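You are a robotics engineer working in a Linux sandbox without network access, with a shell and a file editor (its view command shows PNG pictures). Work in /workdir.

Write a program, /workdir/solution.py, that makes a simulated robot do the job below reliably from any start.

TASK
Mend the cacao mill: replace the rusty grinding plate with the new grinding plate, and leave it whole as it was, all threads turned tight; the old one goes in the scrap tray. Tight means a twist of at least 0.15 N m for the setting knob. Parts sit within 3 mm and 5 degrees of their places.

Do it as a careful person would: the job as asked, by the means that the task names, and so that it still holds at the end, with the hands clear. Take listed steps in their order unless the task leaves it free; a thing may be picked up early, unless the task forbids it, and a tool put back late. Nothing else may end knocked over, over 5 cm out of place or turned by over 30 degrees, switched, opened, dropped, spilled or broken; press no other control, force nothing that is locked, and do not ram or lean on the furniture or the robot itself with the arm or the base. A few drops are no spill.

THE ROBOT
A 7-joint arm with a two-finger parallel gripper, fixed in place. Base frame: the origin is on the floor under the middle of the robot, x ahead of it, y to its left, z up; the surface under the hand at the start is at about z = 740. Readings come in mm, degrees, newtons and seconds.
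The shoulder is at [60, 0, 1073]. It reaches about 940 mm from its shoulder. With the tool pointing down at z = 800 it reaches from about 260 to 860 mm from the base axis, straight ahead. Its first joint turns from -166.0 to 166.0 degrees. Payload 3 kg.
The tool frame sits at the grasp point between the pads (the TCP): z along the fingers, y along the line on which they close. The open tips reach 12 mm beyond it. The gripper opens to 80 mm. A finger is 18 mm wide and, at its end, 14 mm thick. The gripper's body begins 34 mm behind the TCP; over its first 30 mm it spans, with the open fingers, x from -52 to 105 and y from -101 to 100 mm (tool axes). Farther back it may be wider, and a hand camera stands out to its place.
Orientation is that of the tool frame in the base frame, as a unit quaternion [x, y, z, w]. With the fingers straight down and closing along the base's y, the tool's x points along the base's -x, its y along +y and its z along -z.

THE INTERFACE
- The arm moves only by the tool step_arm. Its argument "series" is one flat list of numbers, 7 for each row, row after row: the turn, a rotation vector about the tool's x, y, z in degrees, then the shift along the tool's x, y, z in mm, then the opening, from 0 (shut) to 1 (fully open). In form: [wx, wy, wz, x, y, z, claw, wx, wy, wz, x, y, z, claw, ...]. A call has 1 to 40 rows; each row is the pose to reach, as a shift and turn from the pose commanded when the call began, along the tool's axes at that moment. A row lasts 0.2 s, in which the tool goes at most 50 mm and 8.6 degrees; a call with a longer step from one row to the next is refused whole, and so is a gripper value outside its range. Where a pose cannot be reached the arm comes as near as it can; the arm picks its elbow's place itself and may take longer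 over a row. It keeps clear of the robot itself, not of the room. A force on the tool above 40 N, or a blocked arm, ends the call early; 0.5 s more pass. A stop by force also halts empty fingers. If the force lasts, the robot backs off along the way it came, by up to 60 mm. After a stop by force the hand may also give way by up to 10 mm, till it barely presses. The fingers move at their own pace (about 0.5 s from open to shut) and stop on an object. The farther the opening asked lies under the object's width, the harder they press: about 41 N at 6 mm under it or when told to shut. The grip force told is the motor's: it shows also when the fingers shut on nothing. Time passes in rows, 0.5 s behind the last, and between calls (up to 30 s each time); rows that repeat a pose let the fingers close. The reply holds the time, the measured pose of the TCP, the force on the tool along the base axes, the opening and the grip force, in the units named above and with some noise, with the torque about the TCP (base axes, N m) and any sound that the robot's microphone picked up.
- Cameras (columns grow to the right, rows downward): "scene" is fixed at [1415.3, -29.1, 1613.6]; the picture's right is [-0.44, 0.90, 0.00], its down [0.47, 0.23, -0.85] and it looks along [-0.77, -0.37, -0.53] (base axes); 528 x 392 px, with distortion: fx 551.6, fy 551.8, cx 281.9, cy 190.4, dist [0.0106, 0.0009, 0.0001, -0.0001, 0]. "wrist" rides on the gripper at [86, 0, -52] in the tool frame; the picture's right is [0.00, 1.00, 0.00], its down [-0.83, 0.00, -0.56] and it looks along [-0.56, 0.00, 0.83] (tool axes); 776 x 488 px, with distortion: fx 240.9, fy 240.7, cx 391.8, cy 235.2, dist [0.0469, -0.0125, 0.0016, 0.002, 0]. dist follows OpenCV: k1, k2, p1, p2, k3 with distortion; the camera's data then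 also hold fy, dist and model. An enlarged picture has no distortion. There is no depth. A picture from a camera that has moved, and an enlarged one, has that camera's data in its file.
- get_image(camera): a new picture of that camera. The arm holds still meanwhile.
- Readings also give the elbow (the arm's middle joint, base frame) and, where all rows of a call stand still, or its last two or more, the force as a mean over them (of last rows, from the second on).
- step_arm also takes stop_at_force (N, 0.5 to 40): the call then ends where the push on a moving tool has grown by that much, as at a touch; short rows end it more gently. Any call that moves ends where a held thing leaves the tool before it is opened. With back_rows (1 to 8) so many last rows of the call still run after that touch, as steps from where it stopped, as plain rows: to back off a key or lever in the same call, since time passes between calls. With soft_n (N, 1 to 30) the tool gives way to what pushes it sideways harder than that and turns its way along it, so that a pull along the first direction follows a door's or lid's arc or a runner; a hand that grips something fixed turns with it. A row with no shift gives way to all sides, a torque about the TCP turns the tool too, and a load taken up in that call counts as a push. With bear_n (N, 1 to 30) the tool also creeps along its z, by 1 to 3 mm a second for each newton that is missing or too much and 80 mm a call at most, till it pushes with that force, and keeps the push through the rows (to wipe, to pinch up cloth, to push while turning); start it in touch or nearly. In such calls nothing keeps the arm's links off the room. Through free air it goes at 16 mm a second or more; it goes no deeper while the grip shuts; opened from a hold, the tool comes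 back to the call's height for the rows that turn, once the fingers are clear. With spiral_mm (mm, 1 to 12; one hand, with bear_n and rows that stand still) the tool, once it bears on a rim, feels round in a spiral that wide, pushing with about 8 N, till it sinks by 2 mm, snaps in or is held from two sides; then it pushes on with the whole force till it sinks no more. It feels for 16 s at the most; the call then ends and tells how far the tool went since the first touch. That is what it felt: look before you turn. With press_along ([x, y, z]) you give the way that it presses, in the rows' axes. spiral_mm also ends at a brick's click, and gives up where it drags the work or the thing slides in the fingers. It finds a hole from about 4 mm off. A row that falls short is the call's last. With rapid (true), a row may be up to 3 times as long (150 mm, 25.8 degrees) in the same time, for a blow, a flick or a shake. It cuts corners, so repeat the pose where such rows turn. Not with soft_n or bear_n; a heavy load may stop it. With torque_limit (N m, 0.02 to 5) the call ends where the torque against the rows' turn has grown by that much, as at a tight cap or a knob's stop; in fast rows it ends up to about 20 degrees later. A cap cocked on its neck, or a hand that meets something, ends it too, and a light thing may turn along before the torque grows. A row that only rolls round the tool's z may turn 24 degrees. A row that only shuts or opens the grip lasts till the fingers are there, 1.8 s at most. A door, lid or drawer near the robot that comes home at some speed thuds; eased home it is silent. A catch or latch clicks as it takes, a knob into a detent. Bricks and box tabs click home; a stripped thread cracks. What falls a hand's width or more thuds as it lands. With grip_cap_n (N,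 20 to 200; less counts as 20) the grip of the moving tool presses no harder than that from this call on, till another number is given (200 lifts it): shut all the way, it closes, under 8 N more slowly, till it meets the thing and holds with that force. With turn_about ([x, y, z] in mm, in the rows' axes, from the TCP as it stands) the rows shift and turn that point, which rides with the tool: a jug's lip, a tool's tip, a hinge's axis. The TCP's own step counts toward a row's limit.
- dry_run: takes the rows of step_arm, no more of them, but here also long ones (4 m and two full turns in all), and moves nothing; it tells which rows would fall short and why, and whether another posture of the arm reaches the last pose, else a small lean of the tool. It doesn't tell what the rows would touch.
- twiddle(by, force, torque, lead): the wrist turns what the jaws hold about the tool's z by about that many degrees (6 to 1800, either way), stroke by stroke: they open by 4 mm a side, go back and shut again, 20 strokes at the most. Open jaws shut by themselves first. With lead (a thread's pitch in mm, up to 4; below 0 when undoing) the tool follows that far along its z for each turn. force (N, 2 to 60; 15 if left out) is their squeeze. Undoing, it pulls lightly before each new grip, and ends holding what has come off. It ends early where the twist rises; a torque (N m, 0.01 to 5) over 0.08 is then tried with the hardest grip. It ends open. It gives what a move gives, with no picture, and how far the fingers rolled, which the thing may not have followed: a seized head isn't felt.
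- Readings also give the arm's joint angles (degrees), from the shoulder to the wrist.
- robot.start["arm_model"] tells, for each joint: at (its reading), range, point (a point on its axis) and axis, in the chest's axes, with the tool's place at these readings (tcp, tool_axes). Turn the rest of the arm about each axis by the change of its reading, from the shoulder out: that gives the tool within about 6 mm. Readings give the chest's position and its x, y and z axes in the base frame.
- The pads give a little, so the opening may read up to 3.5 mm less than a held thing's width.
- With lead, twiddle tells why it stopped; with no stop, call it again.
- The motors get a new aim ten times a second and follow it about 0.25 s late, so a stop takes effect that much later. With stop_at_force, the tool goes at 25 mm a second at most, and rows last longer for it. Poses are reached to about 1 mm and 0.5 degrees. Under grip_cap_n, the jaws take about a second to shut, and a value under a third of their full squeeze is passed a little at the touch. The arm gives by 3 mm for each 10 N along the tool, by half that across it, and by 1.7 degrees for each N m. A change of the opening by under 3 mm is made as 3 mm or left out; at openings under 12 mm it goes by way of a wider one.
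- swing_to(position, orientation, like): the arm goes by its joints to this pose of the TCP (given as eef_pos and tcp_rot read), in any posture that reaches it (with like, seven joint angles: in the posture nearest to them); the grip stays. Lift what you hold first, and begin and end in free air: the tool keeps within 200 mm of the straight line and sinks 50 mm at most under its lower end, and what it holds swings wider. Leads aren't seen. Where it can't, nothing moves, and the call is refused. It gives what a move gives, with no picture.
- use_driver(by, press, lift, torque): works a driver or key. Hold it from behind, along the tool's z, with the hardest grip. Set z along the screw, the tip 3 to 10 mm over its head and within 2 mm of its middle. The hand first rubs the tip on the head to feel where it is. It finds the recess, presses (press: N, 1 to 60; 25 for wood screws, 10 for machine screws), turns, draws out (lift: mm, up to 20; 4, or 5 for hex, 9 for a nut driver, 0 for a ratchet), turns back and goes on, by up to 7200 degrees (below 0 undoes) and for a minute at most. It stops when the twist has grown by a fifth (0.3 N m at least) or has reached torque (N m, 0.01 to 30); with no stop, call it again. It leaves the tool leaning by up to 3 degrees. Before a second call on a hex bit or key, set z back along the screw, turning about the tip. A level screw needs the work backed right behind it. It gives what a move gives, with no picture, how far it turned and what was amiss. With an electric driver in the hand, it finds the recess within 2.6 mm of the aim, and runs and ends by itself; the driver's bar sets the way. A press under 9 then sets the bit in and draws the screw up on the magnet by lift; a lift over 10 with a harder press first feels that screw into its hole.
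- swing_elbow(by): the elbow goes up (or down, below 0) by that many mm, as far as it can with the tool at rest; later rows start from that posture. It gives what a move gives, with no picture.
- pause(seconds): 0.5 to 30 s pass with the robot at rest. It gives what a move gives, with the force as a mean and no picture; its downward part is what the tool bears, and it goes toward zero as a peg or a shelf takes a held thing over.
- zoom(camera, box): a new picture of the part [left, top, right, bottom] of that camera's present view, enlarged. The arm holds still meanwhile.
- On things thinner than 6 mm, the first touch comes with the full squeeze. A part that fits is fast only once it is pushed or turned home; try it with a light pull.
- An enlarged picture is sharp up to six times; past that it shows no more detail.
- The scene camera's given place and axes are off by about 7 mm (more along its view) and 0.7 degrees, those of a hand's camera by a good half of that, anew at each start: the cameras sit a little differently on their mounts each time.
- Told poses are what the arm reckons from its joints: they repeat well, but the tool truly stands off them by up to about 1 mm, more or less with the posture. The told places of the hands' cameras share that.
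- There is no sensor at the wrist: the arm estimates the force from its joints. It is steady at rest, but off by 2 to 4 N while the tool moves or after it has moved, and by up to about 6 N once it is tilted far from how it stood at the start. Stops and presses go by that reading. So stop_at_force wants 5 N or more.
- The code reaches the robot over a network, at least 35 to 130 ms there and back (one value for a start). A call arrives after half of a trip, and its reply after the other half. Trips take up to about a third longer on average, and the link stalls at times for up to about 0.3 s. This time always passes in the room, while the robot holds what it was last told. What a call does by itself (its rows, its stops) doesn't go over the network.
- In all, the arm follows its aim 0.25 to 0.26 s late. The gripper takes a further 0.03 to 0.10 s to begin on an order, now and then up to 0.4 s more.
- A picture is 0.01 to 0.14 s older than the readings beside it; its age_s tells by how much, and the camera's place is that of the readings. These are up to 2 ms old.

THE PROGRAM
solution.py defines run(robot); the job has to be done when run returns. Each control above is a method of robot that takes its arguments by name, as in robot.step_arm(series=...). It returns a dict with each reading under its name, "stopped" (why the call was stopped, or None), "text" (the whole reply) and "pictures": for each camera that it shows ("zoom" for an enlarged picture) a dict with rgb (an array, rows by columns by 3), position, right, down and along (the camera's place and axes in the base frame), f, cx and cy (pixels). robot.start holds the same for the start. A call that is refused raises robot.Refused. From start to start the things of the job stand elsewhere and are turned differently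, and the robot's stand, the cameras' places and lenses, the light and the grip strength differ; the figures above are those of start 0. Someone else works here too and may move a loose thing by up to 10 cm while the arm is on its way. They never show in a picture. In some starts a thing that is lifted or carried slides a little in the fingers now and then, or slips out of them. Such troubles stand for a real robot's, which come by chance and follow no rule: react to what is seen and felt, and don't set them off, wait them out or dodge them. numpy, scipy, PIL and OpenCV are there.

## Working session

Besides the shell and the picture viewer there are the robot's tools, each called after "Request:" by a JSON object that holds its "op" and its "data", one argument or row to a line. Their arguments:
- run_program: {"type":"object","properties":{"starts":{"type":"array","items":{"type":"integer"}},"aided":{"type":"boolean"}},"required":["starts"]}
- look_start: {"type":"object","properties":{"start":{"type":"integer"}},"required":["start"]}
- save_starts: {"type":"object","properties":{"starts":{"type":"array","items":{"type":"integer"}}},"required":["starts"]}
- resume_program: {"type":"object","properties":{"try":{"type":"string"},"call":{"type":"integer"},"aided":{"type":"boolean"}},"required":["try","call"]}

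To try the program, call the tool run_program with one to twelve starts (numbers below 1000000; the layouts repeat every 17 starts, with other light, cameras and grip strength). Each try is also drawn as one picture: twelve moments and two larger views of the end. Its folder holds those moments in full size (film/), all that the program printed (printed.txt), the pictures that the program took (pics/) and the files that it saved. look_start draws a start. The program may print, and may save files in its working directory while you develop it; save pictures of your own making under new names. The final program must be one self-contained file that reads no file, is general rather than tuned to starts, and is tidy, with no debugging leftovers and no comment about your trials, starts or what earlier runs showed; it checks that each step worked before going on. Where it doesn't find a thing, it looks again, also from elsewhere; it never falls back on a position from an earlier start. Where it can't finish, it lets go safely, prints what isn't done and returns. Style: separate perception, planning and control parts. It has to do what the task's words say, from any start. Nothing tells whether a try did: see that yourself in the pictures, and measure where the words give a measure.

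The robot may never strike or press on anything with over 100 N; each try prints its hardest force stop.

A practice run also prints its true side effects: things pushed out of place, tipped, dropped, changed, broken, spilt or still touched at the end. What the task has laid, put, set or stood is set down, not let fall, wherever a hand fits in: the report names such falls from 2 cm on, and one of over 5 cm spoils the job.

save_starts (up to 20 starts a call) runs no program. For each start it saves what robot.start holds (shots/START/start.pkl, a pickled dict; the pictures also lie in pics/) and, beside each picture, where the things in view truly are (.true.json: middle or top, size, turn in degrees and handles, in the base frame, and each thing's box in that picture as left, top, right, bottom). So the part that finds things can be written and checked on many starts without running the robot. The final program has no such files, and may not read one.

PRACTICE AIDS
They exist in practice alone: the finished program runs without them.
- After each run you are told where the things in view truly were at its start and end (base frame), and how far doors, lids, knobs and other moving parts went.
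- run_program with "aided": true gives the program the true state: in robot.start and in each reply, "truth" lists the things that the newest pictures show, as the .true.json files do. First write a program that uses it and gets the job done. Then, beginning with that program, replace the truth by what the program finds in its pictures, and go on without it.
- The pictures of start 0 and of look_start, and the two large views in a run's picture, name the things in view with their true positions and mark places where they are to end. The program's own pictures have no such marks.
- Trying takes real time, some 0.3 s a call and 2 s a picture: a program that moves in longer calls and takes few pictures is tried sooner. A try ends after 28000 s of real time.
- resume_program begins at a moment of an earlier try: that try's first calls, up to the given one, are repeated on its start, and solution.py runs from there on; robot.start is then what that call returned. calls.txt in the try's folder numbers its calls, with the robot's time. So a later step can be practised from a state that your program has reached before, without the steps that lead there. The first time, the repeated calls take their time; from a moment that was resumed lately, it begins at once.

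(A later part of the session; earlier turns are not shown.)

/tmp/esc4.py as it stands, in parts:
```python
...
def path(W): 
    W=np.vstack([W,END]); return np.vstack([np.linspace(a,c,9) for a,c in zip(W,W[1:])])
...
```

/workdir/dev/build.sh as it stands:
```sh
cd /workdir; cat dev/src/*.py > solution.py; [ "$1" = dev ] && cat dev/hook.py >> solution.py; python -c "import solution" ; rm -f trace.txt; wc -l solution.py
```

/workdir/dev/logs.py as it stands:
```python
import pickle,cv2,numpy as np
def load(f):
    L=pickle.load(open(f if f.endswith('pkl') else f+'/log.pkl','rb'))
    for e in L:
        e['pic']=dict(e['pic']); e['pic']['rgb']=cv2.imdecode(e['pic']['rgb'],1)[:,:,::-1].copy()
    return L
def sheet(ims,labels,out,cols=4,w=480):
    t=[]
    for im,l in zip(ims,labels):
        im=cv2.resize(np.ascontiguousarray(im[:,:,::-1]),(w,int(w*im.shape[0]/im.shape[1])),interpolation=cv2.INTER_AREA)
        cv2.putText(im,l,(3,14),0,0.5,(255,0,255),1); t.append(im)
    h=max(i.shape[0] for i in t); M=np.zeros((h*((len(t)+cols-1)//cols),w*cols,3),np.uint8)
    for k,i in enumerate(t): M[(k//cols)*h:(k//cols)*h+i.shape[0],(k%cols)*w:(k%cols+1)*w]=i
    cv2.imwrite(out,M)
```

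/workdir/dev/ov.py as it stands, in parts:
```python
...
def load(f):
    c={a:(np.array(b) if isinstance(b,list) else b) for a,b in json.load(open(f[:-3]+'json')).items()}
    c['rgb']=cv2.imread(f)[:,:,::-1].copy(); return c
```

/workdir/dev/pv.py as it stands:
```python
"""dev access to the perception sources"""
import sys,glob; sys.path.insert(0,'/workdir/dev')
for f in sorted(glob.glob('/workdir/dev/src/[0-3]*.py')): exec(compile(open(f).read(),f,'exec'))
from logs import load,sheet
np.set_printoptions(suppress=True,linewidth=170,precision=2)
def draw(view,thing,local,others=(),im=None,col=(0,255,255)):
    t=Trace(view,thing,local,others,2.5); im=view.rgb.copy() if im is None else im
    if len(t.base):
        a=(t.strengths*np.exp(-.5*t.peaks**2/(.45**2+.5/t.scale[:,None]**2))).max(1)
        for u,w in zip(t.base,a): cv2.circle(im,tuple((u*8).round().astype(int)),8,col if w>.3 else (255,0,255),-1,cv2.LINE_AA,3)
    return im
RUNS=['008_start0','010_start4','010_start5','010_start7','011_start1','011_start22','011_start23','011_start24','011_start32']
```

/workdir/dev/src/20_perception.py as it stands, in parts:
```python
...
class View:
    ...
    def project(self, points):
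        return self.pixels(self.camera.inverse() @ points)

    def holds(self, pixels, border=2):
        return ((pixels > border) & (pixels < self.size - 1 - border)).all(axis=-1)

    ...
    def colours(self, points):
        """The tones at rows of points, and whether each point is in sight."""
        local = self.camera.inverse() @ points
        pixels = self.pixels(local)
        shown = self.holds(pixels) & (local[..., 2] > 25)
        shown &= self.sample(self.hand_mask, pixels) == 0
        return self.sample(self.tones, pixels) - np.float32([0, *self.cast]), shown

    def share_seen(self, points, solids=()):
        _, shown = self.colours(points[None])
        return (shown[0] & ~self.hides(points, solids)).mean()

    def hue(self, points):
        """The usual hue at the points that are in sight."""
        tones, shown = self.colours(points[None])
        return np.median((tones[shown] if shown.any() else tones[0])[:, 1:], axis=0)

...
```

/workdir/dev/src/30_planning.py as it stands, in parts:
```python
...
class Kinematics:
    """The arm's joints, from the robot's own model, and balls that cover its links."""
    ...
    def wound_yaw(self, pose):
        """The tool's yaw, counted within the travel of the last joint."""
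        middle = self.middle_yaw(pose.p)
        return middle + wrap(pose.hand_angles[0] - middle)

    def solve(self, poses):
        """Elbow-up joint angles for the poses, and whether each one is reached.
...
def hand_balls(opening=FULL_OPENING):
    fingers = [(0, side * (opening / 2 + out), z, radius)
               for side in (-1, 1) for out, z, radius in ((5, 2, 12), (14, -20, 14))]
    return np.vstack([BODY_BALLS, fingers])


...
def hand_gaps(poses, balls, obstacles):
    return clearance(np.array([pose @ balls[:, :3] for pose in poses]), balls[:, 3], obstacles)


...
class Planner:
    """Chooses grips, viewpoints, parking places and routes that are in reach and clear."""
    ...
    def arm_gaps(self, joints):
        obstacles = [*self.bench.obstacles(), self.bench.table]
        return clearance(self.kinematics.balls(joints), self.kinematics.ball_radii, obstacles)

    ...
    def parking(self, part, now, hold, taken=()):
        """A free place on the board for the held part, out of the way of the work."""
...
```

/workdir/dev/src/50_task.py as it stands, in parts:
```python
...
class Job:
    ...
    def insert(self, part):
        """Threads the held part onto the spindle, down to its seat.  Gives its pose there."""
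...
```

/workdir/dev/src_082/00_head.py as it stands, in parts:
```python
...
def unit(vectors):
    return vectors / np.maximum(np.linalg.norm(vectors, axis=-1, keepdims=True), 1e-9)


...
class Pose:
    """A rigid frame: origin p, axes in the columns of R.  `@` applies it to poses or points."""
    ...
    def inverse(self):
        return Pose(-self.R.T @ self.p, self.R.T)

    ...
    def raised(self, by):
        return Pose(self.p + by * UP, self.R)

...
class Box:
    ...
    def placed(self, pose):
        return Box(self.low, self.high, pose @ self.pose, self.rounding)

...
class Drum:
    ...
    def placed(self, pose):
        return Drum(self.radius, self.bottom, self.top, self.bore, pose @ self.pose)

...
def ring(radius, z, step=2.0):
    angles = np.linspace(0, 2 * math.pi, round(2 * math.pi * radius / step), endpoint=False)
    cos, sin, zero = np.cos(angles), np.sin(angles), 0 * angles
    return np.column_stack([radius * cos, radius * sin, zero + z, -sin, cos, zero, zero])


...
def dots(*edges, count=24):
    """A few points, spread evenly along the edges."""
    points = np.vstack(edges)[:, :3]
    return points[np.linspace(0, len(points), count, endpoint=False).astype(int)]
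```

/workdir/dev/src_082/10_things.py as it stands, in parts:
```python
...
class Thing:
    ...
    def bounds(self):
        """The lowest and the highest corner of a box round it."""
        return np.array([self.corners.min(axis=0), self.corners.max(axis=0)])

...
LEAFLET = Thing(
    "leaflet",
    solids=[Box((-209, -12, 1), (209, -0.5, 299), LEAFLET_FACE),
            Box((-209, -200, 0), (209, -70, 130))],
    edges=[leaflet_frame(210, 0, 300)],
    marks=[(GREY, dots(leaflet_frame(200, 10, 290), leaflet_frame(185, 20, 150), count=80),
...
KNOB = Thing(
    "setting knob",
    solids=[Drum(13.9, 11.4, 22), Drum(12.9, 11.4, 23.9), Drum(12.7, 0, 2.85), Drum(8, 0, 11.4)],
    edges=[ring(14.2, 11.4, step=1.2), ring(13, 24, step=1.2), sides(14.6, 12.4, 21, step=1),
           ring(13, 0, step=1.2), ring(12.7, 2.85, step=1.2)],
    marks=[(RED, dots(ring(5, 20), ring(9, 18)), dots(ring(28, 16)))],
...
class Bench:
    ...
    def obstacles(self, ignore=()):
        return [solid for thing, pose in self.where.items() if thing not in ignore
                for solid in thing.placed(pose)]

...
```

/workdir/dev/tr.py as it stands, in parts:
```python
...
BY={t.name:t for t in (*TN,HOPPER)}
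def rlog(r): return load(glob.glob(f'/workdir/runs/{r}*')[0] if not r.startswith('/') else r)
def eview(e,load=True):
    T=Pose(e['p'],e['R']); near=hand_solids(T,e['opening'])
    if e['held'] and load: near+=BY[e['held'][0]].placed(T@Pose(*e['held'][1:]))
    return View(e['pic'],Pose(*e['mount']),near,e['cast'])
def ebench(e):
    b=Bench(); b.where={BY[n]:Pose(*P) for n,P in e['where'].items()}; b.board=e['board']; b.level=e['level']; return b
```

Request:
{"op": "run_program", "data": {
  "starts": [629,630,632,633,634,638,640,641,642,643,644,645]
}}

```text
start 629: the program ran to its end; ended at 636 s after 256 calls; force stops 0; side effects: none; picture: runs/086_start629/film.png
truly, at the start (base frame, mm): grinding plate middle [469.0, -557.0, 760.0], turned -30.0 degrees; mill runner middle [605.0, -467.0, 851.0], turned -180.0 degrees; copper hopper middle [605.0, -467.0, 850.0], turned -180.0 degrees; mill crank middle [565.0, -467.0, 898.0], turned -180.0 degrees; setting knob middle [605.0, -467.0, 905.0], turned -180.0 degrees; rusty grinding plate middle [605.0, -467.0, 806.0], turned -180.0 degrees; scrap top [325.0, -427.0, 756.0], turned -180.0 degrees
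truly, at the end (base frame, mm): grinding plate middle [469.0, -557.0, 760.0], turned -30.0 degrees; mill runner middle [605.0, -466.0, 851.0], turned 180.0 degrees; copper hopper middle [605.0, -466.0, 850.0], turned 180.0 degrees; mill crank middle [566.0, -466.0, 898.0], turned 178.0 degrees; setting knob middle [605.0, -467.0, 905.0], turned -24.0 degrees; rusty grinding plate middle [605.0, -466.0, 806.0], turned -180.0 degrees; scrap top [325.0, -427.0, 756.0], turned -180.0 degrees; cacao mill stand middle [605.0, -467.0, 830.0], turned -180.0 degrees; cacao mill work board middle [605.0, -427.0, 746.0], turned -180.0 degrees; scrap tray middle [325.0, -427.0, 762.0], turned -180.0 degrees; leaflet middle [555.0, -835.0, 873.0], turned 180.0 degrees
Done: find the mill, the tray and the new plate
Setback: the setting knob slipped out of the fingers
Done: unscrew the setting knob
Done: screw the setting knob tight

start 630: the program ran to its end; ended at 398 s after 144 calls; force stops 0; side effects: none; picture: runs/086_start630/film.png
truly, at the start (base frame, mm): grinding plate middle [638.0, 185.0, 755.0], turned -44.0 degrees; mill runner middle [783.0, 95.0, 851.0], turned 90.0 degrees; copper hopper middle [783.0, 95.0, 850.0], turned 90.0 degrees; mill crank middle [783.0, 135.0, 898.0], turned 90.0 degrees; setting knob middle [783.0, 95.0, 905.0], turned 90.0 degrees; rusty grinding plate middle [783.0, 95.0, 806.0], turned 90.0 degrees; scrap top [823.0, 375.0, 756.0], turned 90.0 degrees
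truly, at the end (base frame, mm): grinding plate middle [638.0, 185.0, 755.0], turned -44.0 degrees; mill runner middle [783.0, 95.0, 851.0], turned 90.0 degrees; copper hopper middle [783.0, 95.0, 850.0], turned 90.0 degrees; mill crank middle [784.0, 136.0, 897.0], turned 90.0 degrees; setting knob middle [746.0, 199.0, 764.0], turned -29.0 degrees; rusty grinding plate middle [783.0, 95.0, 806.0], turned 90.0 degrees; scrap top [823.0, 375.0, 756.0], turned 90.0 degrees; cacao mill stand middle [783.0, 95.0, 830.0], turned 90.0 degrees; cacao mill work board middle [823.0, 95.0, 746.0], turned 90.0 degrees; scrap tray middle [823.0, 375.0, 762.0], turned 90.0 degrees; leaflet middle [469.0, 210.0, 873.0], turned 91.0 degrees
Done: find the mill, the tray and the new plate
Setback: the setting knob slipped out of the fingers
Setback: no clear route
Setback: no clear route
Setback: no clear route
Setback: no clear route
Setback: no clear route
Setback: no clear route
Setback: no clear route
Stopped: too many setbacks
Not done: unscrew the setting knob; screw the setting knob tight

start 632: the program ran to its end; ended at 606 s after 245 calls; force stops 0; side effects: none; picture: runs/086_start632/film.png
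truly, at the start (base frame, mm): grinding plate middle [693.0, 25.0, 760.0], turned 136.0 degrees; mill runner middle [793.0, 133.0, 851.0], turned -135.0 degrees; copper hopper middle [793.0, 133.0, 850.0], turned -135.0 degrees; mill crank middle [765.0, 105.0, 898.0], turned -135.0 degrees; setting knob middle [793.0, 133.0, 905.0], turned -135.0 degrees; rusty grinding plate middle [793.0, 133.0, 806.0], turned -135.0 degrees; scrap top [567.0, -37.0, 756.0], turned -135.0 degrees
truly, at the end (base frame, mm): grinding plate middle [693.0, 26.0, 760.0], turned 136.0 degrees; mill runner middle [793.0, 133.0, 851.0], turned -135.0 degrees; copper hopper middle [793.0, 133.0, 850.0], turned -135.0 degrees; mill crank middle [765.0, 106.0, 898.0], turned -136.0 degrees; setting knob middle [793.0, 133.0, 905.0], turned -23.0 degrees; rusty grinding plate middle [793.0, 133.0, 806.0], turned -135.0 degrees; scrap top [567.0, -37.0, 756.0], turned -135.0 degrees; cacao mill stand middle [793.0, 133.0, 830.0], turned -135.0 degrees; cacao mill work board middle [765.0, 161.0, 746.0], turned -135.0 degrees; leaflet middle [899.0, -109.0, 873.0], turned -136.0 degrees; scrap tray middle [567.0, -37.0, 762.0], turned -135.0 degrees
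Done: find the mill, the tray and the new plate
Setback: the setting knob slipped out of the fingers
Done: unscrew the setting knob
Done: screw the setting knob tight

start 633: the program ran to its end; ended at 608 s after 241 calls; force stops 0; side effects: none; picture: runs/086_start633/film.png
truly, at the start (base frame, mm): grinding plate middle [668.0, 47.0, 760.0], turned 168.0 degrees; mill runner middle [793.0, 133.0, 851.0], turned -135.0 degrees; copper hopper middle [793.0, 133.0, 850.0], turned -135.0 degrees; mill crank middle [765.0, 105.0, 898.0], turned -135.0 degrees; setting knob middle [793.0, 133.0, 905.0], turned -135.0 degrees; rusty grinding plate middle [793.0, 133.0, 806.0], turned -135.0 degrees; scrap top [726.0, -101.0, 756.0], turned 172.0 degrees
truly, at the end (base frame, mm): grinding plate middle [668.0, 47.0, 760.0], turned 168.0 degrees; mill runner middle [793.0, 133.0, 851.0], turned -135.0 degrees; copper hopper middle [793.0, 133.0, 850.0], turned -135.0 degrees; mill crank middle [765.0, 105.0, 898.0], turned -137.0 degrees; setting knob middle [793.0, 133.0, 905.0], turned 112.0 degrees; rusty grinding plate middle [793.0, 133.0, 806.0], turned -135.0 degrees; scrap top [726.0, -101.0, 756.0], turned 172.0 degrees; cacao mill stand middle [793.0, 133.0, 830.0], turned -135.0 degrees; cacao mill work board middle [765.0, 161.0, 746.0], turned -135.0 degrees; scrap tray middle [726.0, -101.0, 762.0], turned 172.0 degrees; leaflet middle [1019.0, -114.0, 873.0], turned -137.0 degrees
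Done: find the mill, the tray and the new plate
Setback: the setting knob slipped out of the fingers
Done: unscrew the setting knob
Done: screw the setting knob tight

start 634: the program ran to its end; ended at 684 s after 283 calls; force stops 0; side effects: none; picture: runs/086_start634/film.png
truly, at the start (base frame, mm): grinding plate middle [650.0, 492.0, 758.0], turned 13.0 degrees; mill runner middle [517.0, 655.0, 851.0], turned -90.0 degrees; copper hopper middle [517.0, 655.0, 850.0], turned -90.0 degrees; mill crank middle [517.0, 615.0, 898.0], turned -90.0 degrees; setting knob middle [517.0, 655.0, 905.0], turned -90.0 degrees; rusty grinding plate middle [517.0, 655.0, 806.0], turned -90.0 degrees; scrap top [477.0, 375.0, 756.0], turned -90.0 degrees
truly, at the end (base frame, mm): grinding plate middle [651.0, 492.0, 757.0], turned 12.0 degrees; mill runner middle [518.0, 654.0, 851.0], turned -91.0 degrees; copper hopper middle [518.0, 654.0, 850.0], turned -91.0 degrees; mill crank middle [517.0, 614.0, 898.0], turned -92.0 degrees; setting knob middle [518.0, 653.0, 905.0], turned 63.0 degrees; rusty grinding plate middle [518.0, 654.0, 806.0], turned -91.0 degrees; scrap top [477.0, 375.0, 756.0], turned -90.0 degrees; cacao mill stand middle [518.0, 653.0, 830.0], turned -91.0 degrees; cacao mill work board middle [477.0, 655.0, 746.0], turned -90.0 degrees; leaflet middle [838.0, 618.0, 873.0], turned -83.0 degrees; scrap tray middle [477.0, 375.0, 762.0], turned -90.0 degrees
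Done: find the mill, the tray and the new plate
Setback: the setting knob slipped out of the fingers
Done: unscrew the setting knob
Done: screw the setting knob tight

start 638: the program ran to its end; ended at 595 s after 230 calls; force stops 0; side effects: none; picture: runs/086_start638/film.png
truly, at the start (base frame, mm): grinding plate middle [687.0, -93.0, 760.0], turned 46.0 degrees; mill runner middle [793.0, 133.0, 851.0], turned -135.0 degrees; copper hopper middle [793.0, 133.0, 850.0], turned -135.0 degrees; mill crank middle [765.0, 105.0, 898.0], turned -135.0 degrees; setting knob middle [793.0, 133.0, 905.0], turned -135.0 degrees; rusty grinding plate middle [793.0, 133.0, 806.0], turned -135.0 degrees; scrap top [567.0, -37.0, 756.0], turned -135.0 degrees
truly, at the end (base frame, mm): grinding plate middle [687.0, -93.0, 760.0], turned 46.0 degrees; mill runner middle [793.0, 133.0, 851.0], turned -135.0 degrees; copper hopper middle [793.0, 132.0, 850.0], turned -135.0 degrees; mill crank middle [765.0, 105.0, 898.0], turned -136.0 degrees; setting knob middle [793.0, 133.0, 905.0], turned 107.0 degrees; rusty grinding plate middle [793.0, 133.0, 806.0], turned -135.0 degrees; scrap top [567.0, -37.0, 756.0], turned -135.0 degrees; cacao mill stand middle [793.0, 133.0, 830.0], turned -135.0 degrees; cacao mill work board middle [765.0, 161.0, 746.0], turned -135.0 degrees; leaflet middle [998.0, -9.0, 873.0], turned -137.0 degrees; scrap tray middle [567.0, -37.0, 762.0], turned -135.0 degrees
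Done: find the mill, the tray and the new plate
Setback: the setting knob slipped out of the fingers
Done: unscrew the setting knob
Done: screw the setting knob tight

start 640: the program ran to its end; ended at 2085 s after 616 calls; force stops 0; side effects: km nut on the floor; picture: runs/086_start640/film.png
truly, at the start (base frame, mm): grinding plate middle [469.0, -568.0, 760.0], turned -136.0 degrees; mill runner middle [705.0, -467.0, 851.0], turned 180.0 degrees; copper hopper middle [705.0, -467.0, 850.0], turned 180.0 degrees; mill crank middle [665.0, -467.0, 898.0], turned -180.0 degrees; setting knob middle [705.0, -467.0, 905.0], turned -180.0 degrees; rusty grinding plate middle [705.0, -467.0, 806.0], turned 180.0 degrees; scrap top [425.0, -427.0, 756.0], turned -180.0 degrees; folded teal t-shirt middle [132.0, -413.0, 771.0], turned -179.0 degrees; folded white t-shirt middle [135.0, -411.0, 750.0], turned 179.0 degrees
truly, at the end (base frame, mm): grinding plate middle [469.0, -568.0, 760.0], turned -136.0 degrees; mill runner middle [705.0, -467.0, 851.0], turned -180.0 degrees; copper hopper middle [705.0, -467.0, 850.0], turned -180.0 degrees; mill crank middle [664.0, -466.0, 897.0], turned -180.0 degrees; rusty grinding plate middle [705.0, -467.0, 806.0], turned -180.0 degrees; scrap top [425.0, -427.0, 756.0], turned 180.0 degrees; cacao mill stand middle [705.0, -467.0, 830.0], turned -180.0 degrees; cacao mill work board middle [705.0, -427.0, 746.0], turned 180.0 degrees; scrap tray middle [425.0, -427.0, 762.0], turned 180.0 degrees
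Done: find the mill, the tray and the new plate
Setback: the setting knob slipped out of the fingers
Setback: the setting knob is not to be found
Setback: the setting knob is not to be found
Setback: no clear way to take the setting knob
Setback: the setting knob is not to be found
Setback: the setting knob is not to be found
Setback: the setting knob is not to be found
Setback: the setting knob is not to be found
Stopped: too many setbacks
Not done: unscrew the setting knob; screw the setting knob tight

start 641: the program ran to its end; ended at 770 s after 297 calls; force stops 0; side effects: none; picture: runs/086_start641/film.png
truly, at the start (base frame, mm): grinding plate middle [136.0, 629.0, 760.0], turned 111.0 degrees; mill runner middle [8.0, 723.0, 851.0], turned -45.0 degrees; copper hopper middle [8.0, 723.0, 850.0], turned -45.0 degrees; mill crank middle [37.0, 694.0, 898.0], turned -45.0 degrees; setting knob middle [8.0, 723.0, 905.0], turned -45.0 degrees; rusty grinding plate middle [8.0, 723.0, 806.0], turned -45.0 degrees; scrap top [178.0, 496.0, 756.0], turned -45.0 degrees
truly, at the end (base frame, mm): grinding plate middle [136.0, 629.0, 760.0], turned 111.0 degrees; mill runner middle [7.0, 723.0, 851.0], turned -44.0 degrees; copper hopper middle [7.0, 723.0, 850.0], turned -44.0 degrees; mill crank middle [35.0, 695.0, 898.0], turned -45.0 degrees; setting knob middle [7.0, 722.0, 905.0], turned -112.0 degrees; rusty grinding plate middle [7.0, 722.0, 806.0], turned -44.0 degrees; scrap top [178.0, 496.0, 756.0], turned -45.0 degrees; cacao mill stand middle [7.0, 722.0, 830.0], turned -44.0 degrees; cacao mill work board middle [-20.0, 694.0, 746.0], turned -45.0 degrees; leaflet middle [285.0, 869.0, 873.0], turned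 -57.0 degrees; scrap tray middle [178.0, 496.0, 762.0], turned -45.0 degrees
Done: find the mill, the tray and the new plate
Setback: the setting knob slipped out of the fingers
Setback: the setting knob slipped out of the fingers
Done: unscrew the setting knob
Done: screw the setting knob tight

start 642: the program ran to its end; ended at 687 s after 277 calls; force stops 0; side effects: none; picture: runs/086_start642/film.png
truly, at the start (base frame, mm): grinding plate middle [438.0, -428.0, 760.0], turned -122.0 degrees; mill runner middle [605.0, -467.0, 851.0], turned -180.0 degrees; copper hopper middle [605.0, -467.0, 850.0], turned -180.0 degrees; mill crank middle [565.0, -467.0, 898.0], turned -180.0 degrees; setting knob middle [605.0, -467.0, 905.0], turned -180.0 degrees; rusty grinding plate middle [605.0, -467.0, 806.0], turned -180.0 degrees; scrap top [415.0, -580.0, 756.0], turned -151.0 degrees
truly, at the end (base frame, mm): grinding plate middle [438.0, -428.0, 760.0], turned -122.0 degrees; mill runner middle [606.0, -466.0, 851.0], turned 180.0 degrees; copper hopper middle [606.0, -466.0, 850.0], turned 180.0 degrees; mill crank middle [566.0, -466.0, 898.0], turned 179.0 degrees; setting knob middle [605.0, -467.0, 905.0], turned 7.0 degrees; rusty grinding plate middle [605.0, -467.0, 806.0], turned -180.0 degrees; cacao mill stand middle [605.0, -467.0, 830.0], turned -180.0 degrees; cacao mill work board middle [605.0, -427.0, 746.0], turned -180.0 degrees; scrap tray middle [415.0, -580.0, 762.0], turned -151.0 degrees; leaflet middle [625.0, -791.0, 873.0], turned -177.0 degrees
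Done: find the mill, the tray and the new plate
Setback: the setting knob slipped out of the fingers
Done: unscrew the setting knob
Done: screw the setting knob tight

start 643: the program ran to its end; ended at 689 s after 266 calls; force stops 0; side effects: none; picture: runs/086_start643/film.png
truly, at the start (base frame, mm): grinding plate middle [766.0, -83.0, 757.0], turned 50.0 degrees; mill runner middle [758.0, 98.0, 851.0], turned -135.0 degrees; copper hopper middle [758.0, 98.0, 850.0], turned -135.0 degrees; mill crank middle [730.0, 69.0, 898.0], turned -135.0 degrees; setting knob middle [758.0, 98.0, 905.0], turned -135.0 degrees; rusty grinding plate middle [758.0, 98.0, 806.0], turned -135.0 degrees; scrap top [532.0, -72.0, 756.0], turned -135.0 degrees
truly, at the end (base frame, mm): grinding plate middle [767.0, -84.0, 757.0], turned 50.0 degrees; mill runner middle [758.0, 98.0, 851.0], turned -135.0 degrees; copper hopper middle [758.0, 98.0, 850.0], turned -135.0 degrees; mill crank middle [729.0, 70.0, 898.0], turned -136.0 degrees; setting knob middle [758.0, 98.0, 905.0], turned -154.0 degrees; rusty grinding plate middle [758.0, 98.0, 806.0], turned -135.0 degrees; scrap top [532.0, -72.0, 756.0], turned -135.0 degrees; cacao mill stand middle [758.0, 98.0, 830.0], turned -135.0 degrees; cacao mill work board middle [730.0, 126.0, 746.0], turned -135.0 degrees; leaflet middle [884.0, -184.0, 873.0], turned -131.0 degrees; scrap tray middle [532.0, -72.0, 762.0], turned -135.0 degrees
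Done: find the mill, the tray and the new plate
Setback: the setting knob slipped out of the fingers
Done: unscrew the setting knob
Done: screw the setting knob tight

start 644: the program ran to its end; ended at 691 s after 281 calls; force stops 0; side effects: none; picture: runs/086_start644/film.png
truly, at the start (base frame, mm): grinding plate middle [570.0, -486.0, 760.0], turned 84.0 degrees; mill runner middle [705.0, -467.0, 851.0], turned 180.0 degrees; copper hopper middle [705.0, -467.0, 850.0], turned -180.0 degrees; mill crank middle [665.0, -467.0, 898.0], turned 180.0 degrees; setting knob middle [705.0, -467.0, 905.0], turned -180.0 degrees; rusty grinding plate middle [705.0, -467.0, 806.0], turned 180.0 degrees; scrap top [425.0, -427.0, 756.0], turned -180.0 degrees
truly, at the end (base frame, mm): grinding plate middle [570.0, -486.0, 760.0], turned 84.0 degrees; mill runner middle [704.0, -467.0, 851.0], turned 180.0 degrees; copper hopper middle [704.0, -467.0, 850.0], turned 180.0 degrees; mill crank middle [665.0, -467.0, 898.0], turned 179.0 degrees; setting knob middle [705.0, -467.0, 905.0], turned 24.0 degrees; rusty grinding plate middle [704.0, -467.0, 806.0], turned 180.0 degrees; scrap top [425.0, -427.0, 756.0], turned 180.0 degrees; cacao mill stand middle [705.0, -467.0, 830.0], turned 180.0 degrees; cacao mill work board middle [705.0, -427.0, 746.0], turned 180.0 degrees; leaflet middle [651.0, -744.0, 873.0], turned 175.0 degrees; scrap tray middle [425.0, -427.0, 762.0], turned 180.0 degrees
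Done: find the mill, the tray and the new plate
Setback: the setting knob slipped out of the fingers
Done: unscrew the setting knob
Setback: the setting knob slipped out of the fingers
Done: screw the setting knob tight

start 645: the program ran to its end; ended at 585 s after 219 calls; force stops 0; side effects: none; picture: runs/086_start645/film.png
truly, at the start (base frame, mm): grinding plate middle [783.0, -74.0, 760.0], turned -179.0 degrees; mill runner middle [829.0, 98.0, 851.0], turned -135.0 degrees; copper hopper middle [829.0, 98.0, 850.0], turned -135.0 degrees; mill crank middle [800.0, 69.0, 898.0], turned -135.0 degrees; setting knob middle [829.0, 98.0, 905.0], turned -135.0 degrees; rusty grinding plate middle [829.0, 98.0, 806.0], turned -135.0 degrees; scrap top [602.0, -72.0, 756.0], turned -135.0 degrees; scrap tray middle [602.0, -72.0, 762.0], turned -135.0 degrees
truly, at the end (base frame, mm): grinding plate middle [783.0, -74.0, 760.0], turned -179.0 degrees; mill runner middle [829.0, 98.0, 851.0], turned -135.0 degrees; copper hopper middle [829.0, 98.0, 850.0], turned -135.0 degrees; mill crank middle [800.0, 70.0, 898.0], turned -136.0 degrees; setting knob middle [829.0, 98.0, 905.0], turned 129.0 degrees; rusty grinding plate middle [829.0, 98.0, 806.0], turned -135.0 degrees; scrap top [602.0, -72.0, 756.0], turned -135.0 degrees; cacao mill stand middle [829.0, 98.0, 830.0], turned -135.0 degrees; cacao mill work board middle [800.0, 126.0, 746.0], turned -135.0 degrees; leaflet middle [977.0, -164.0, 873.0], turned -123.0 degrees; scrap tray middle [602.0, -72.0, 762.0], turned -135.0 degrees
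Done: find the mill, the tray and the new plate
Setback: the setting knob slipped out of the fingers
Done: unscrew the setting knob
Done: screw the setting knob tight
```

```bash
cd /workdir; sh dev/build.sh; sed -n '/DROPPED/,$p' runs/086_start630/trace.txt | cut -c1-200 | head -50; echo ......; sed -n '/DROPPED/,$p' runs/086_start640/trace.txt | grep -v NONE | cut -c1-200 | grep -E "DROP|fallen|measure|TROUBLE"; for d in runs/086*; do echo $d $(grep -A12 DROPPED $d/trace.txt | grep -E "DROPPED" | cut -c1-70) $(sed -n '/DROPPED/,$p' $d/trace.txt | grep -E "(fallen|measure).*knob" | grep -v NONE | head -1 | cut -c1-120); done
```

```text
2263 solution.py
 348.8 DROPPED setting knob [-38.4 103.1 193.3]
 350.4 TROUBLE ('the setting knob slipped out of the fingers',)
 350.4 BACK_OFF 
 353.3 FIND setting knob
 353.3   measure setting knob [745.6 200.7 753. ] yaw 38 tilt 0 sup 0.63 #28
 353.3 FETCH setting knob
 362.0   at [745.6 200.4 818.6] [ 83. -35.   0.] q [ 24.  62.   1.  60. -31.  80. -48.] gap 45
 362.0   fallen {} setting knob [745.4 200.1 752.7] yaw 38 tilt 1 sup 0.60 #29
 366.2   feel True [ 0.3 -0.5  0.4] [-0.6 -0.2  0.4]
 373.0   shut 26.4 [-1.1 -2.2  1.2]
 375.2   held setting knob [745.5 199.6 797.6] yaw 38 tilt 1 ('slid', array([0.5, 0. , 0.3]), 0.0) sup 0.63 #30
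 375.2 PARK 
 375.2 TROUBLE ('no clear route',)
 375.2 BACK_OFF 
 377.5 FETCH setting knob
 377.5 PARK 
 377.5 TROUBLE ('no clear route',)
 377.5 BACK_OFF 
 379.0 FETCH setting knob
 379.0 PARK 
 379.0 TROUBLE ('no clear route',)
 379.0 BACK_OFF 
 380.4 FETCH setting knob
 380.4 PARK 
 380.4 TROUBLE ('no clear route',)
 380.4 BACK_OFF 
 381.9 FETCH setting knob
 381.9 PARK 
 381.9 TROUBLE ('no clear route',)
 381.9 BACK_OFF 
 383.3 FETCH setting knob
 383.3 PARK 
 383.3 TROUBLE ('no clear route',)
 383.3 BACK_OFF 
 384.8 FETCH setting knob
 384.8 PARK 
 384.8 TROUBLE ('no clear route',)
 384.8 BACK_OFF 
 386.2 TROUBLE ('too many setbacks',)
 386.2 PARK 
 386.2 TROUBLE ('no clear route',)
 392.1   feel False [ 0.2 -0.2 41.5] [-0.8 -1.1  2.3]
 393.7 BACK_OFF 
 397.5 END 57.148356538
......
 315.5 DROPPED setting knob [-71.   83.9 134.1]
 316.8 TROUBLE ('the setting knob slipped out of the fingers',)
 574.5 TROUBLE ('the setting knob is not to be found',)
 872.2 TROUBLE ('the setting knob is not to be found',)
 907.9   measure setting knob [ 757.5 -555.8  751.8] yaw -146 tilt 0 sup 0.55 #156
 907.9 TROUBLE ('no clear way to take the setting knob',)
 950.0 TROUBLE ('no clear route',)
1146.9 TROUBLE ('the setting knob is not to be found',)
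1319.3   measure setting knob [ 775.8 -395.9  751.8] yaw -146 tilt 0 sup 0.57 #259
1568.8 TROUBLE ('the setting knob is not to be found',)
1822.3 TROUBLE ('the setting knob is not to be found',)
2052.3 TROUBLE ('the setting knob is not to be found',)
2082.3 TROUBLE ('too many setbacks',)
runs/086_start629 333.4 DROPPED setting knob [ 71.4 83.7 106.5] 337.7 fallen {'any_way': True} setting knob [ 663.9 -263.6 766.8] yaw -120 tilt 90 sup 0.68 #37
runs/086_start630 348.8 DROPPED setting knob [-38.4 103.1 193.3] 353.3 measure setting knob [745.6 200.7 753. ] yaw 38 tilt 0 sup 0.63 #28
runs/086_start632 307.9 DROPPED setting knob [-24.2 107.6 118.8] 312.1 fallen {'any_way': True} setting knob [721.1 293.4 766.6] yaw 129 tilt 90 sup 0.62 #33
runs/086_start633 339.8 DROPPED setting knob [-23.1 108. 107.4] 344.0 measure setting knob [769.4 238.2 753.3] yaw -50 tilt 0 sup 0.63 #28
runs/086_start634 330.9 DROPPED setting knob [-82.9 -72.2 154.5] 335.3 fallen {'any_way': True} setting knob [375.3 585.5 777.2] yaw -140 tilt 174 sup 0.64 #33
runs/086_start638 328.3 DROPPED setting knob [-24.2 107.4 107.6] 332.4 measure setting knob [770.4 239. 752.9] yaw -50 tilt 0 sup 0.62 #28
runs/086_start640 315.5 DROPPED setting knob [-71. 83.9 134.1] 907.9 measure setting knob [ 757.5 -555.8 751.8] yaw -146 tilt 0 sup 0.55 #156
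runs/086_start641 377.0 DROPPED setting knob [-110.2 0.1 105. ] 381.4 fallen {'any_way': True} setting knob [-151.1 698.5 776.9] yaw 40 tilt 176 sup 0.67 #39
runs/086_start642 323.9 DROPPED setting knob [ 72.1 83.7 107.4] 328.2 fallen {'any_way': True} setting knob [ 686.9 -318. 775.3] yaw 130 tilt 179 sup 0.61 #32
runs/086_start643 324.8 DROPPED setting knob [ 0.1 110.3 115. ] 329.0 fallen {'any_way': True} setting knob [746.9 267.1 777.7] yaw -160 tilt 176 sup 0.71 #34
runs/086_start644 323.8 DROPPED setting knob [-71.3 83.7 134.4] 328.1 fallen {'any_way': True} setting knob [ 581.9 -347.1 766.2] yaw -121 tilt 90 sup 0.58 #34
runs/086_start645 326.9 DROPPED setting knob [-38.4 103.5 113.5] 331.2 measure setting knob [787.2 200.4 753.5] yaw -78 tilt 0 sup 0.63 #28
```

```bash
cd /workdir; cat > /tmp/kh2.py <<'E'
import sys; sys.path.insert(0,'/workdir/dev')
from tr import *
import os
from multiprocessing import Pool
BY[LEAFLET.name]=LEAFLET
def one(d):
    L=pickle.load(open(d+'/log.pkl','rb')); out=[]
    for k,(e,n) in enumerate(zip(L,L[1:])):
        if 'where' not in n or 'mount' not in e: break
        a,c=e['where'].get(KNOB.name),n['where'].get(KNOB.name)
        if c is None or e['pic']['f']<300 or e['held'] or n['held'] or k<14: continue
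        if a is not None and np.allclose(a[0],c[0]): continue
        P=Pose(*c); e=dict(e,pic=dict(e['pic'],rgb=cv2.imdecode(e['pic']['rgb'],1)[:,:,::-1].copy())); v=eview(e)
        if not v.holds(v.project(P@(0,0,12)),60): continue
        facing=P.R[:,2]@unit(v.camera.p-P.p)
        if facing<0.5: continue
        out.append((d[-12:],k,facing,*v.hue(P@dots(ring(9,KNOB.bounds[1,2]))),*v.hue(P@dots(ring(13,15),ring(9,23.9)))))
    return out
ds=[d for d in sorted(glob.glob('/workdir/runs/06*')+glob.glob('/workdir/runs/08*')) if os.path.exists(d+'/log.pkl')]
R=sum(Pool(2).map(one,ds),[]); pickle.dump(R,open('/tmp/kh2.pkl','wb'))
A=np.array([r[2:] for r in R]); print(len(ds),len(R)); print(np.percentile(A,[0,1,5,25,50,75,100],axis=0))
for r in sorted(R,key=lambda r:r[3])[:25]: print(r[0],r[1],np.array(r[2:]))
E
python /tmp/kh2.py
```

```text
44 729
[[ 0.57  0.07 -0.15  0.04 -0.18]
 [ 0.6   0.12 -0.14  0.16 -0.16]
 [ 0.62  0.17 -0.13  0.23 -0.15]
 [ 0.64  0.37 -0.12  0.46 -0.13]
 [ 0.66  0.71 -0.09  0.75 -0.1 ]
 [ 0.68  0.76 -0.06  0.81 -0.09]
 [ 0.96  0.94  0.15  0.92  0.1 ]]
086_start640 259 [ 0.73  0.07 -0.04  0.04 -0.05]
086_start640 156 [ 0.73  0.1  -0.09  0.05 -0.06]
086_start638 18 [ 0.62  0.11 -0.05  0.15 -0.05]
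067_start603 23 [ 0.64  0.11 -0.04  0.16 -0.05]
086_start629 26 [ 0.63  0.11 -0.05  0.2  -0.07]
086_start629 28 [ 0.63  0.11 -0.05  0.2  -0.07]
086_start633 18 [ 0.63  0.11 -0.03  0.16 -0.04]
068_start603 21 [ 0.63  0.11 -0.04  0.16 -0.05]
086_start629 24 [ 0.64  0.12 -0.04  0.18 -0.05]
067_start603 21 [ 0.63  0.12 -0.04  0.15 -0.05]
086_start629 29 [ 0.64  0.12 -0.05  0.2  -0.07]
067_start603 19 [ 0.64  0.12 -0.04  0.15 -0.04]
086_start629 25 [ 0.64  0.12 -0.04  0.2  -0.06]
062_start439 18 [ 0.64  0.12 -0.02  0.17 -0.02]
086_start629 27 [ 0.64  0.12 -0.05  0.21 -0.06]
068_start603 19 [ 0.64  0.12 -0.04  0.15 -0.04]
067_start603 22 [ 0.64  0.12 -0.04  0.16 -0.04]
068_start603 20 [ 0.64  0.12 -0.04  0.16 -0.05]
068_start603 23 [ 0.64  0.12 -0.04  0.16 -0.05]
067_start603 20 [ 0.64  0.12 -0.04  0.17 -0.04]
068_start603 22 [ 0.64  0.12 -0.04  0.16 -0.04]
086_start642 18 [ 0.64  0.13 -0.02  0.18 -0.03]
063_start511 18 [ 0.66  0.13 -0.02  0.15 -0.03]
067_start609 18 [ 0.65  0.13 -0.05  0.16 -0.05]
063_start513 18 [ 0.64  0.14 -0.02  0.17 -0.03]
```

```bash
cd /workdir; cat > /tmp/rt.py <<'E'
import sys; sys.path.insert(0,'/workdir/dev')
from tr import *
BY[LEAFLET.name]=LEAFLET
d='runs/086_start630'; st,rec=pickle.load(open(d+'/rec.pkl','rb')); L=load(d); e=L[30]; b=ebench(e); K=Kinematics(st); pl=Planner(K,b)
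now=Pose(e['p'],e['R']); hold=Pose(*e['held'][1:]); place=pl.parking(KNOB,now,hold); goal=(place@hold.inverse()).raised(45)
print('now',now.p,now.hand_angles,K.wound_yaw(now),'goal',goal.p,goal.hand_angles,K.wound_yaw(goal))
load_=np.array(KNOB.balls,float); balls=np.vstack([hand_balls(26.4),np.c_[hold@load_[:,:3],load_[:,3]]])
for name,p in (('now',now),('goal',goal)):
  for up in (0,20,45,80,120,170,230):
    q=p.raised(up); j,ok=K.solve([q])
    print(name,up,{t.name[-6:]:int(hand_gaps([q],balls,t.placed(P))[0]) for t,P in b.where.items()},'arm',pl.arm_gaps(j).round(),ok,j.round())
sheet([L[k]['pic']['rgb'] for k in (27,29,30)],['a','b','c'],'/tmp/a.png',3,500)
E
python /tmp/rt.py
```

```text
now [746.3 200.2 818.7] [ 82.71 -35.13   0.07] 82.71165004094428 goal [ 763.31 -124.25  818.55] [ 82.71 -34.59  -1.49] 82.71165004094426
now 0 {' stand': 39, ' plate': 69, 'crank': 12, 'eaflet': 125, 'runner': 53, 'p tray': 73} arm [45.] [ True] [[ 28.  62.  -6.  59. -24.  79. -50.]]
now 20 {' stand': 53, ' plate': 82, 'crank': 16, 'eaflet': 135, 'runner': 63, 'p tray': 89} arm [51.] [ True] [[ 28.  60.  -6.  60. -25.  80. -51.]]
now 45 {' stand': 73, ' plate': 101, 'crank': 6, 'eaflet': 146, 'runner': 61, 'p tray': 112} arm [63.] [ True] [[ 28.  58.  -6.  61. -25.  82. -51.]]
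now 80 {' stand': 86, ' plate': 129, 'crank': 2, 'eaflet': 162, 'runner': 66, 'p tray': 144} arm [85.] [ True] [[ 27.  55.  -6.  60. -25.  85. -52.]]
now 120 {' stand': 91, ' plate': 163, 'crank': 10, 'eaflet': 180, 'runner': 83, 'p tray': 181} arm [116.] [ True] [[ 27.  52.  -5.  59. -25.  88. -54.]]
now 170 {' stand': 111, ' plate': 209, 'crank': 50, 'eaflet': 203, 'runner': 118, 'p tray': 223} arm [159.] [ True] [[ 27.  50.  -5.  56. -26.  93. -56.]]
now 230 {' stand': 152, ' plate': 265, 'crank': 106, 'eaflet': 230, 'runner': 164, 'p tray': 276} arm [161.] [ True] [[ 28.  50.  -5.  47. -26. 101. -60.]]
goal 0 {' stand': 97, ' plate': 228, 'crank': 116, 'eaflet': 156, 'runner': 102, 'p tray': 359} arm [72.] [ True] [[  4.  51. -10.  83. -34.  54. -63.]]
goal 20 {' stand': 110, ' plate': 239, 'crank': 114, 'eaflet': 164, 'runner': 102, 'p tray': 364} arm [82.] [ True] [[  4.  48.  -9.  84. -34.  55. -64.]]
goal 45 {' stand': 127, ' plate': 254, 'crank': 115, 'eaflet': 175, 'runner': 106, 'p tray': 372} arm [96.] [ True] [[  4.  46.  -9.  84. -34.  57. -65.]]
goal 80 {' stand': 130, ' plate': 274, 'crank': 121, 'eaflet': 190, 'runner': 119, 'p tray': 385} arm [119.] [ True] [[  3.  42.  -8.  85. -35.  60. -66.]]
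goal 120 {' stand': 143, ' plate': 297, 'crank': 138, 'eaflet': 207, 'runner': 141, 'p tray': 403} arm [147.] [ True] [[  3.  39.  -7.  84. -34.  63. -68.]]
goal 170 {' stand': 169, ' plate': 330, 'crank': 167, 'eaflet': 228, 'runner': 174, 'p tray': 430} arm [187.] [ True] [[  2.  36.  -6.  83. -34.  67. -71.]]
goal 230 {' stand': 208, ' plate': 375, 'crank': 210, 'eaflet': 253, 'runner': 219, 'p tray': 465} arm [224.] [ True] [[  2.  33.  -5.  79. -33.  73. -74.]]
```

View /workdir/runs/086_start630/film.png

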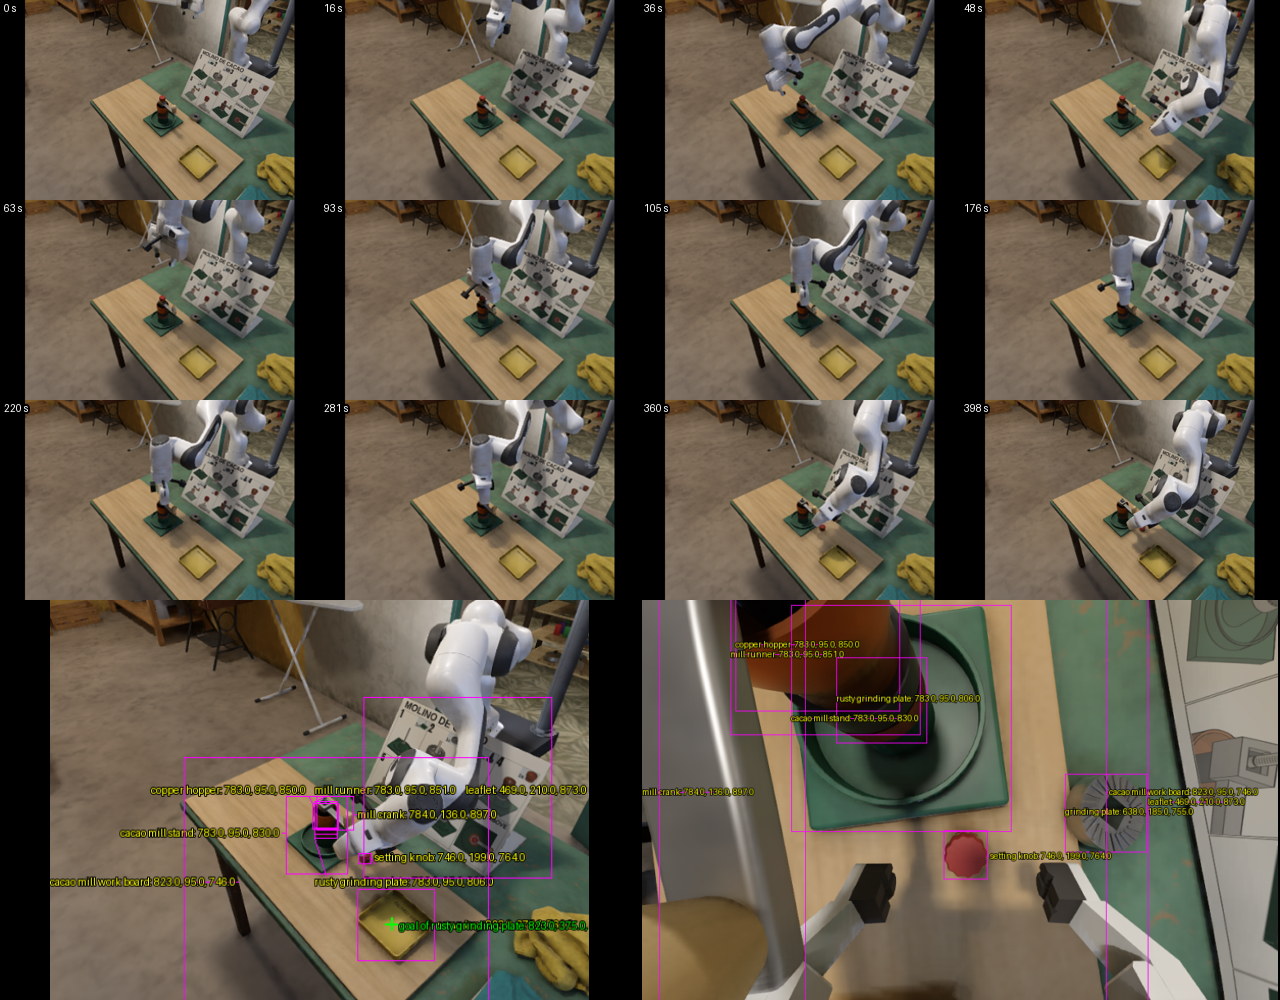

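```bash
cd /workdir; cat > /tmp/kh3.py <<'E'
import sys; sys.path.insert(0,'/workdir/dev')
from tr import *
BY[LEAFLET.name]=LEAFLET
ims=[];lab=[]
for r,ks in (('086_start640',(156,259)),('086_start638',(18,)),('067_start603',(23,)),('086_start629',(26,)),('086_start633',(18,))):
    L=rlog(r)
    for k in ks:
        P=Pose(*L[k+1]['where'][KNOB.name]); v=eview(L[k]); ims.append(draw(v,KNOB,v.camera.inverse()@P,ebench(L[k]).obstacles(ignore=(KNOB,)))); lab.append(r+' %d'%k)
        t,s=v.colours((P@dots(ring(13,15),ring(9,23.9),count=48))[None]); print(r,k,np.percentile(t[0,:,1],[10,50,75,90]),v.share_seen(P@dots(*KNOB.edges,count=60),ebench(L[k]).obstacles(ignore=(KNOB,))))
sheet(ims,lab,'/tmp/a.png',3,500)
E
python /tmp/kh3.py
```

```text
086_start640 156 [-0.01  0.04  0.4   0.57] 0.06666666666666667
086_start640 259 [-0.    0.04  0.24  0.33] 0.1
086_start638 18 [0.08 0.13 0.74 0.78] 0.7
067_start603 23 [0.03 0.15 0.71 0.78] 1.0
086_start629 26 [0.04 0.19 0.61 0.73] 0.9833333333333333
086_start633 18 [0.09 0.15 0.73 0.77] 0.7
```

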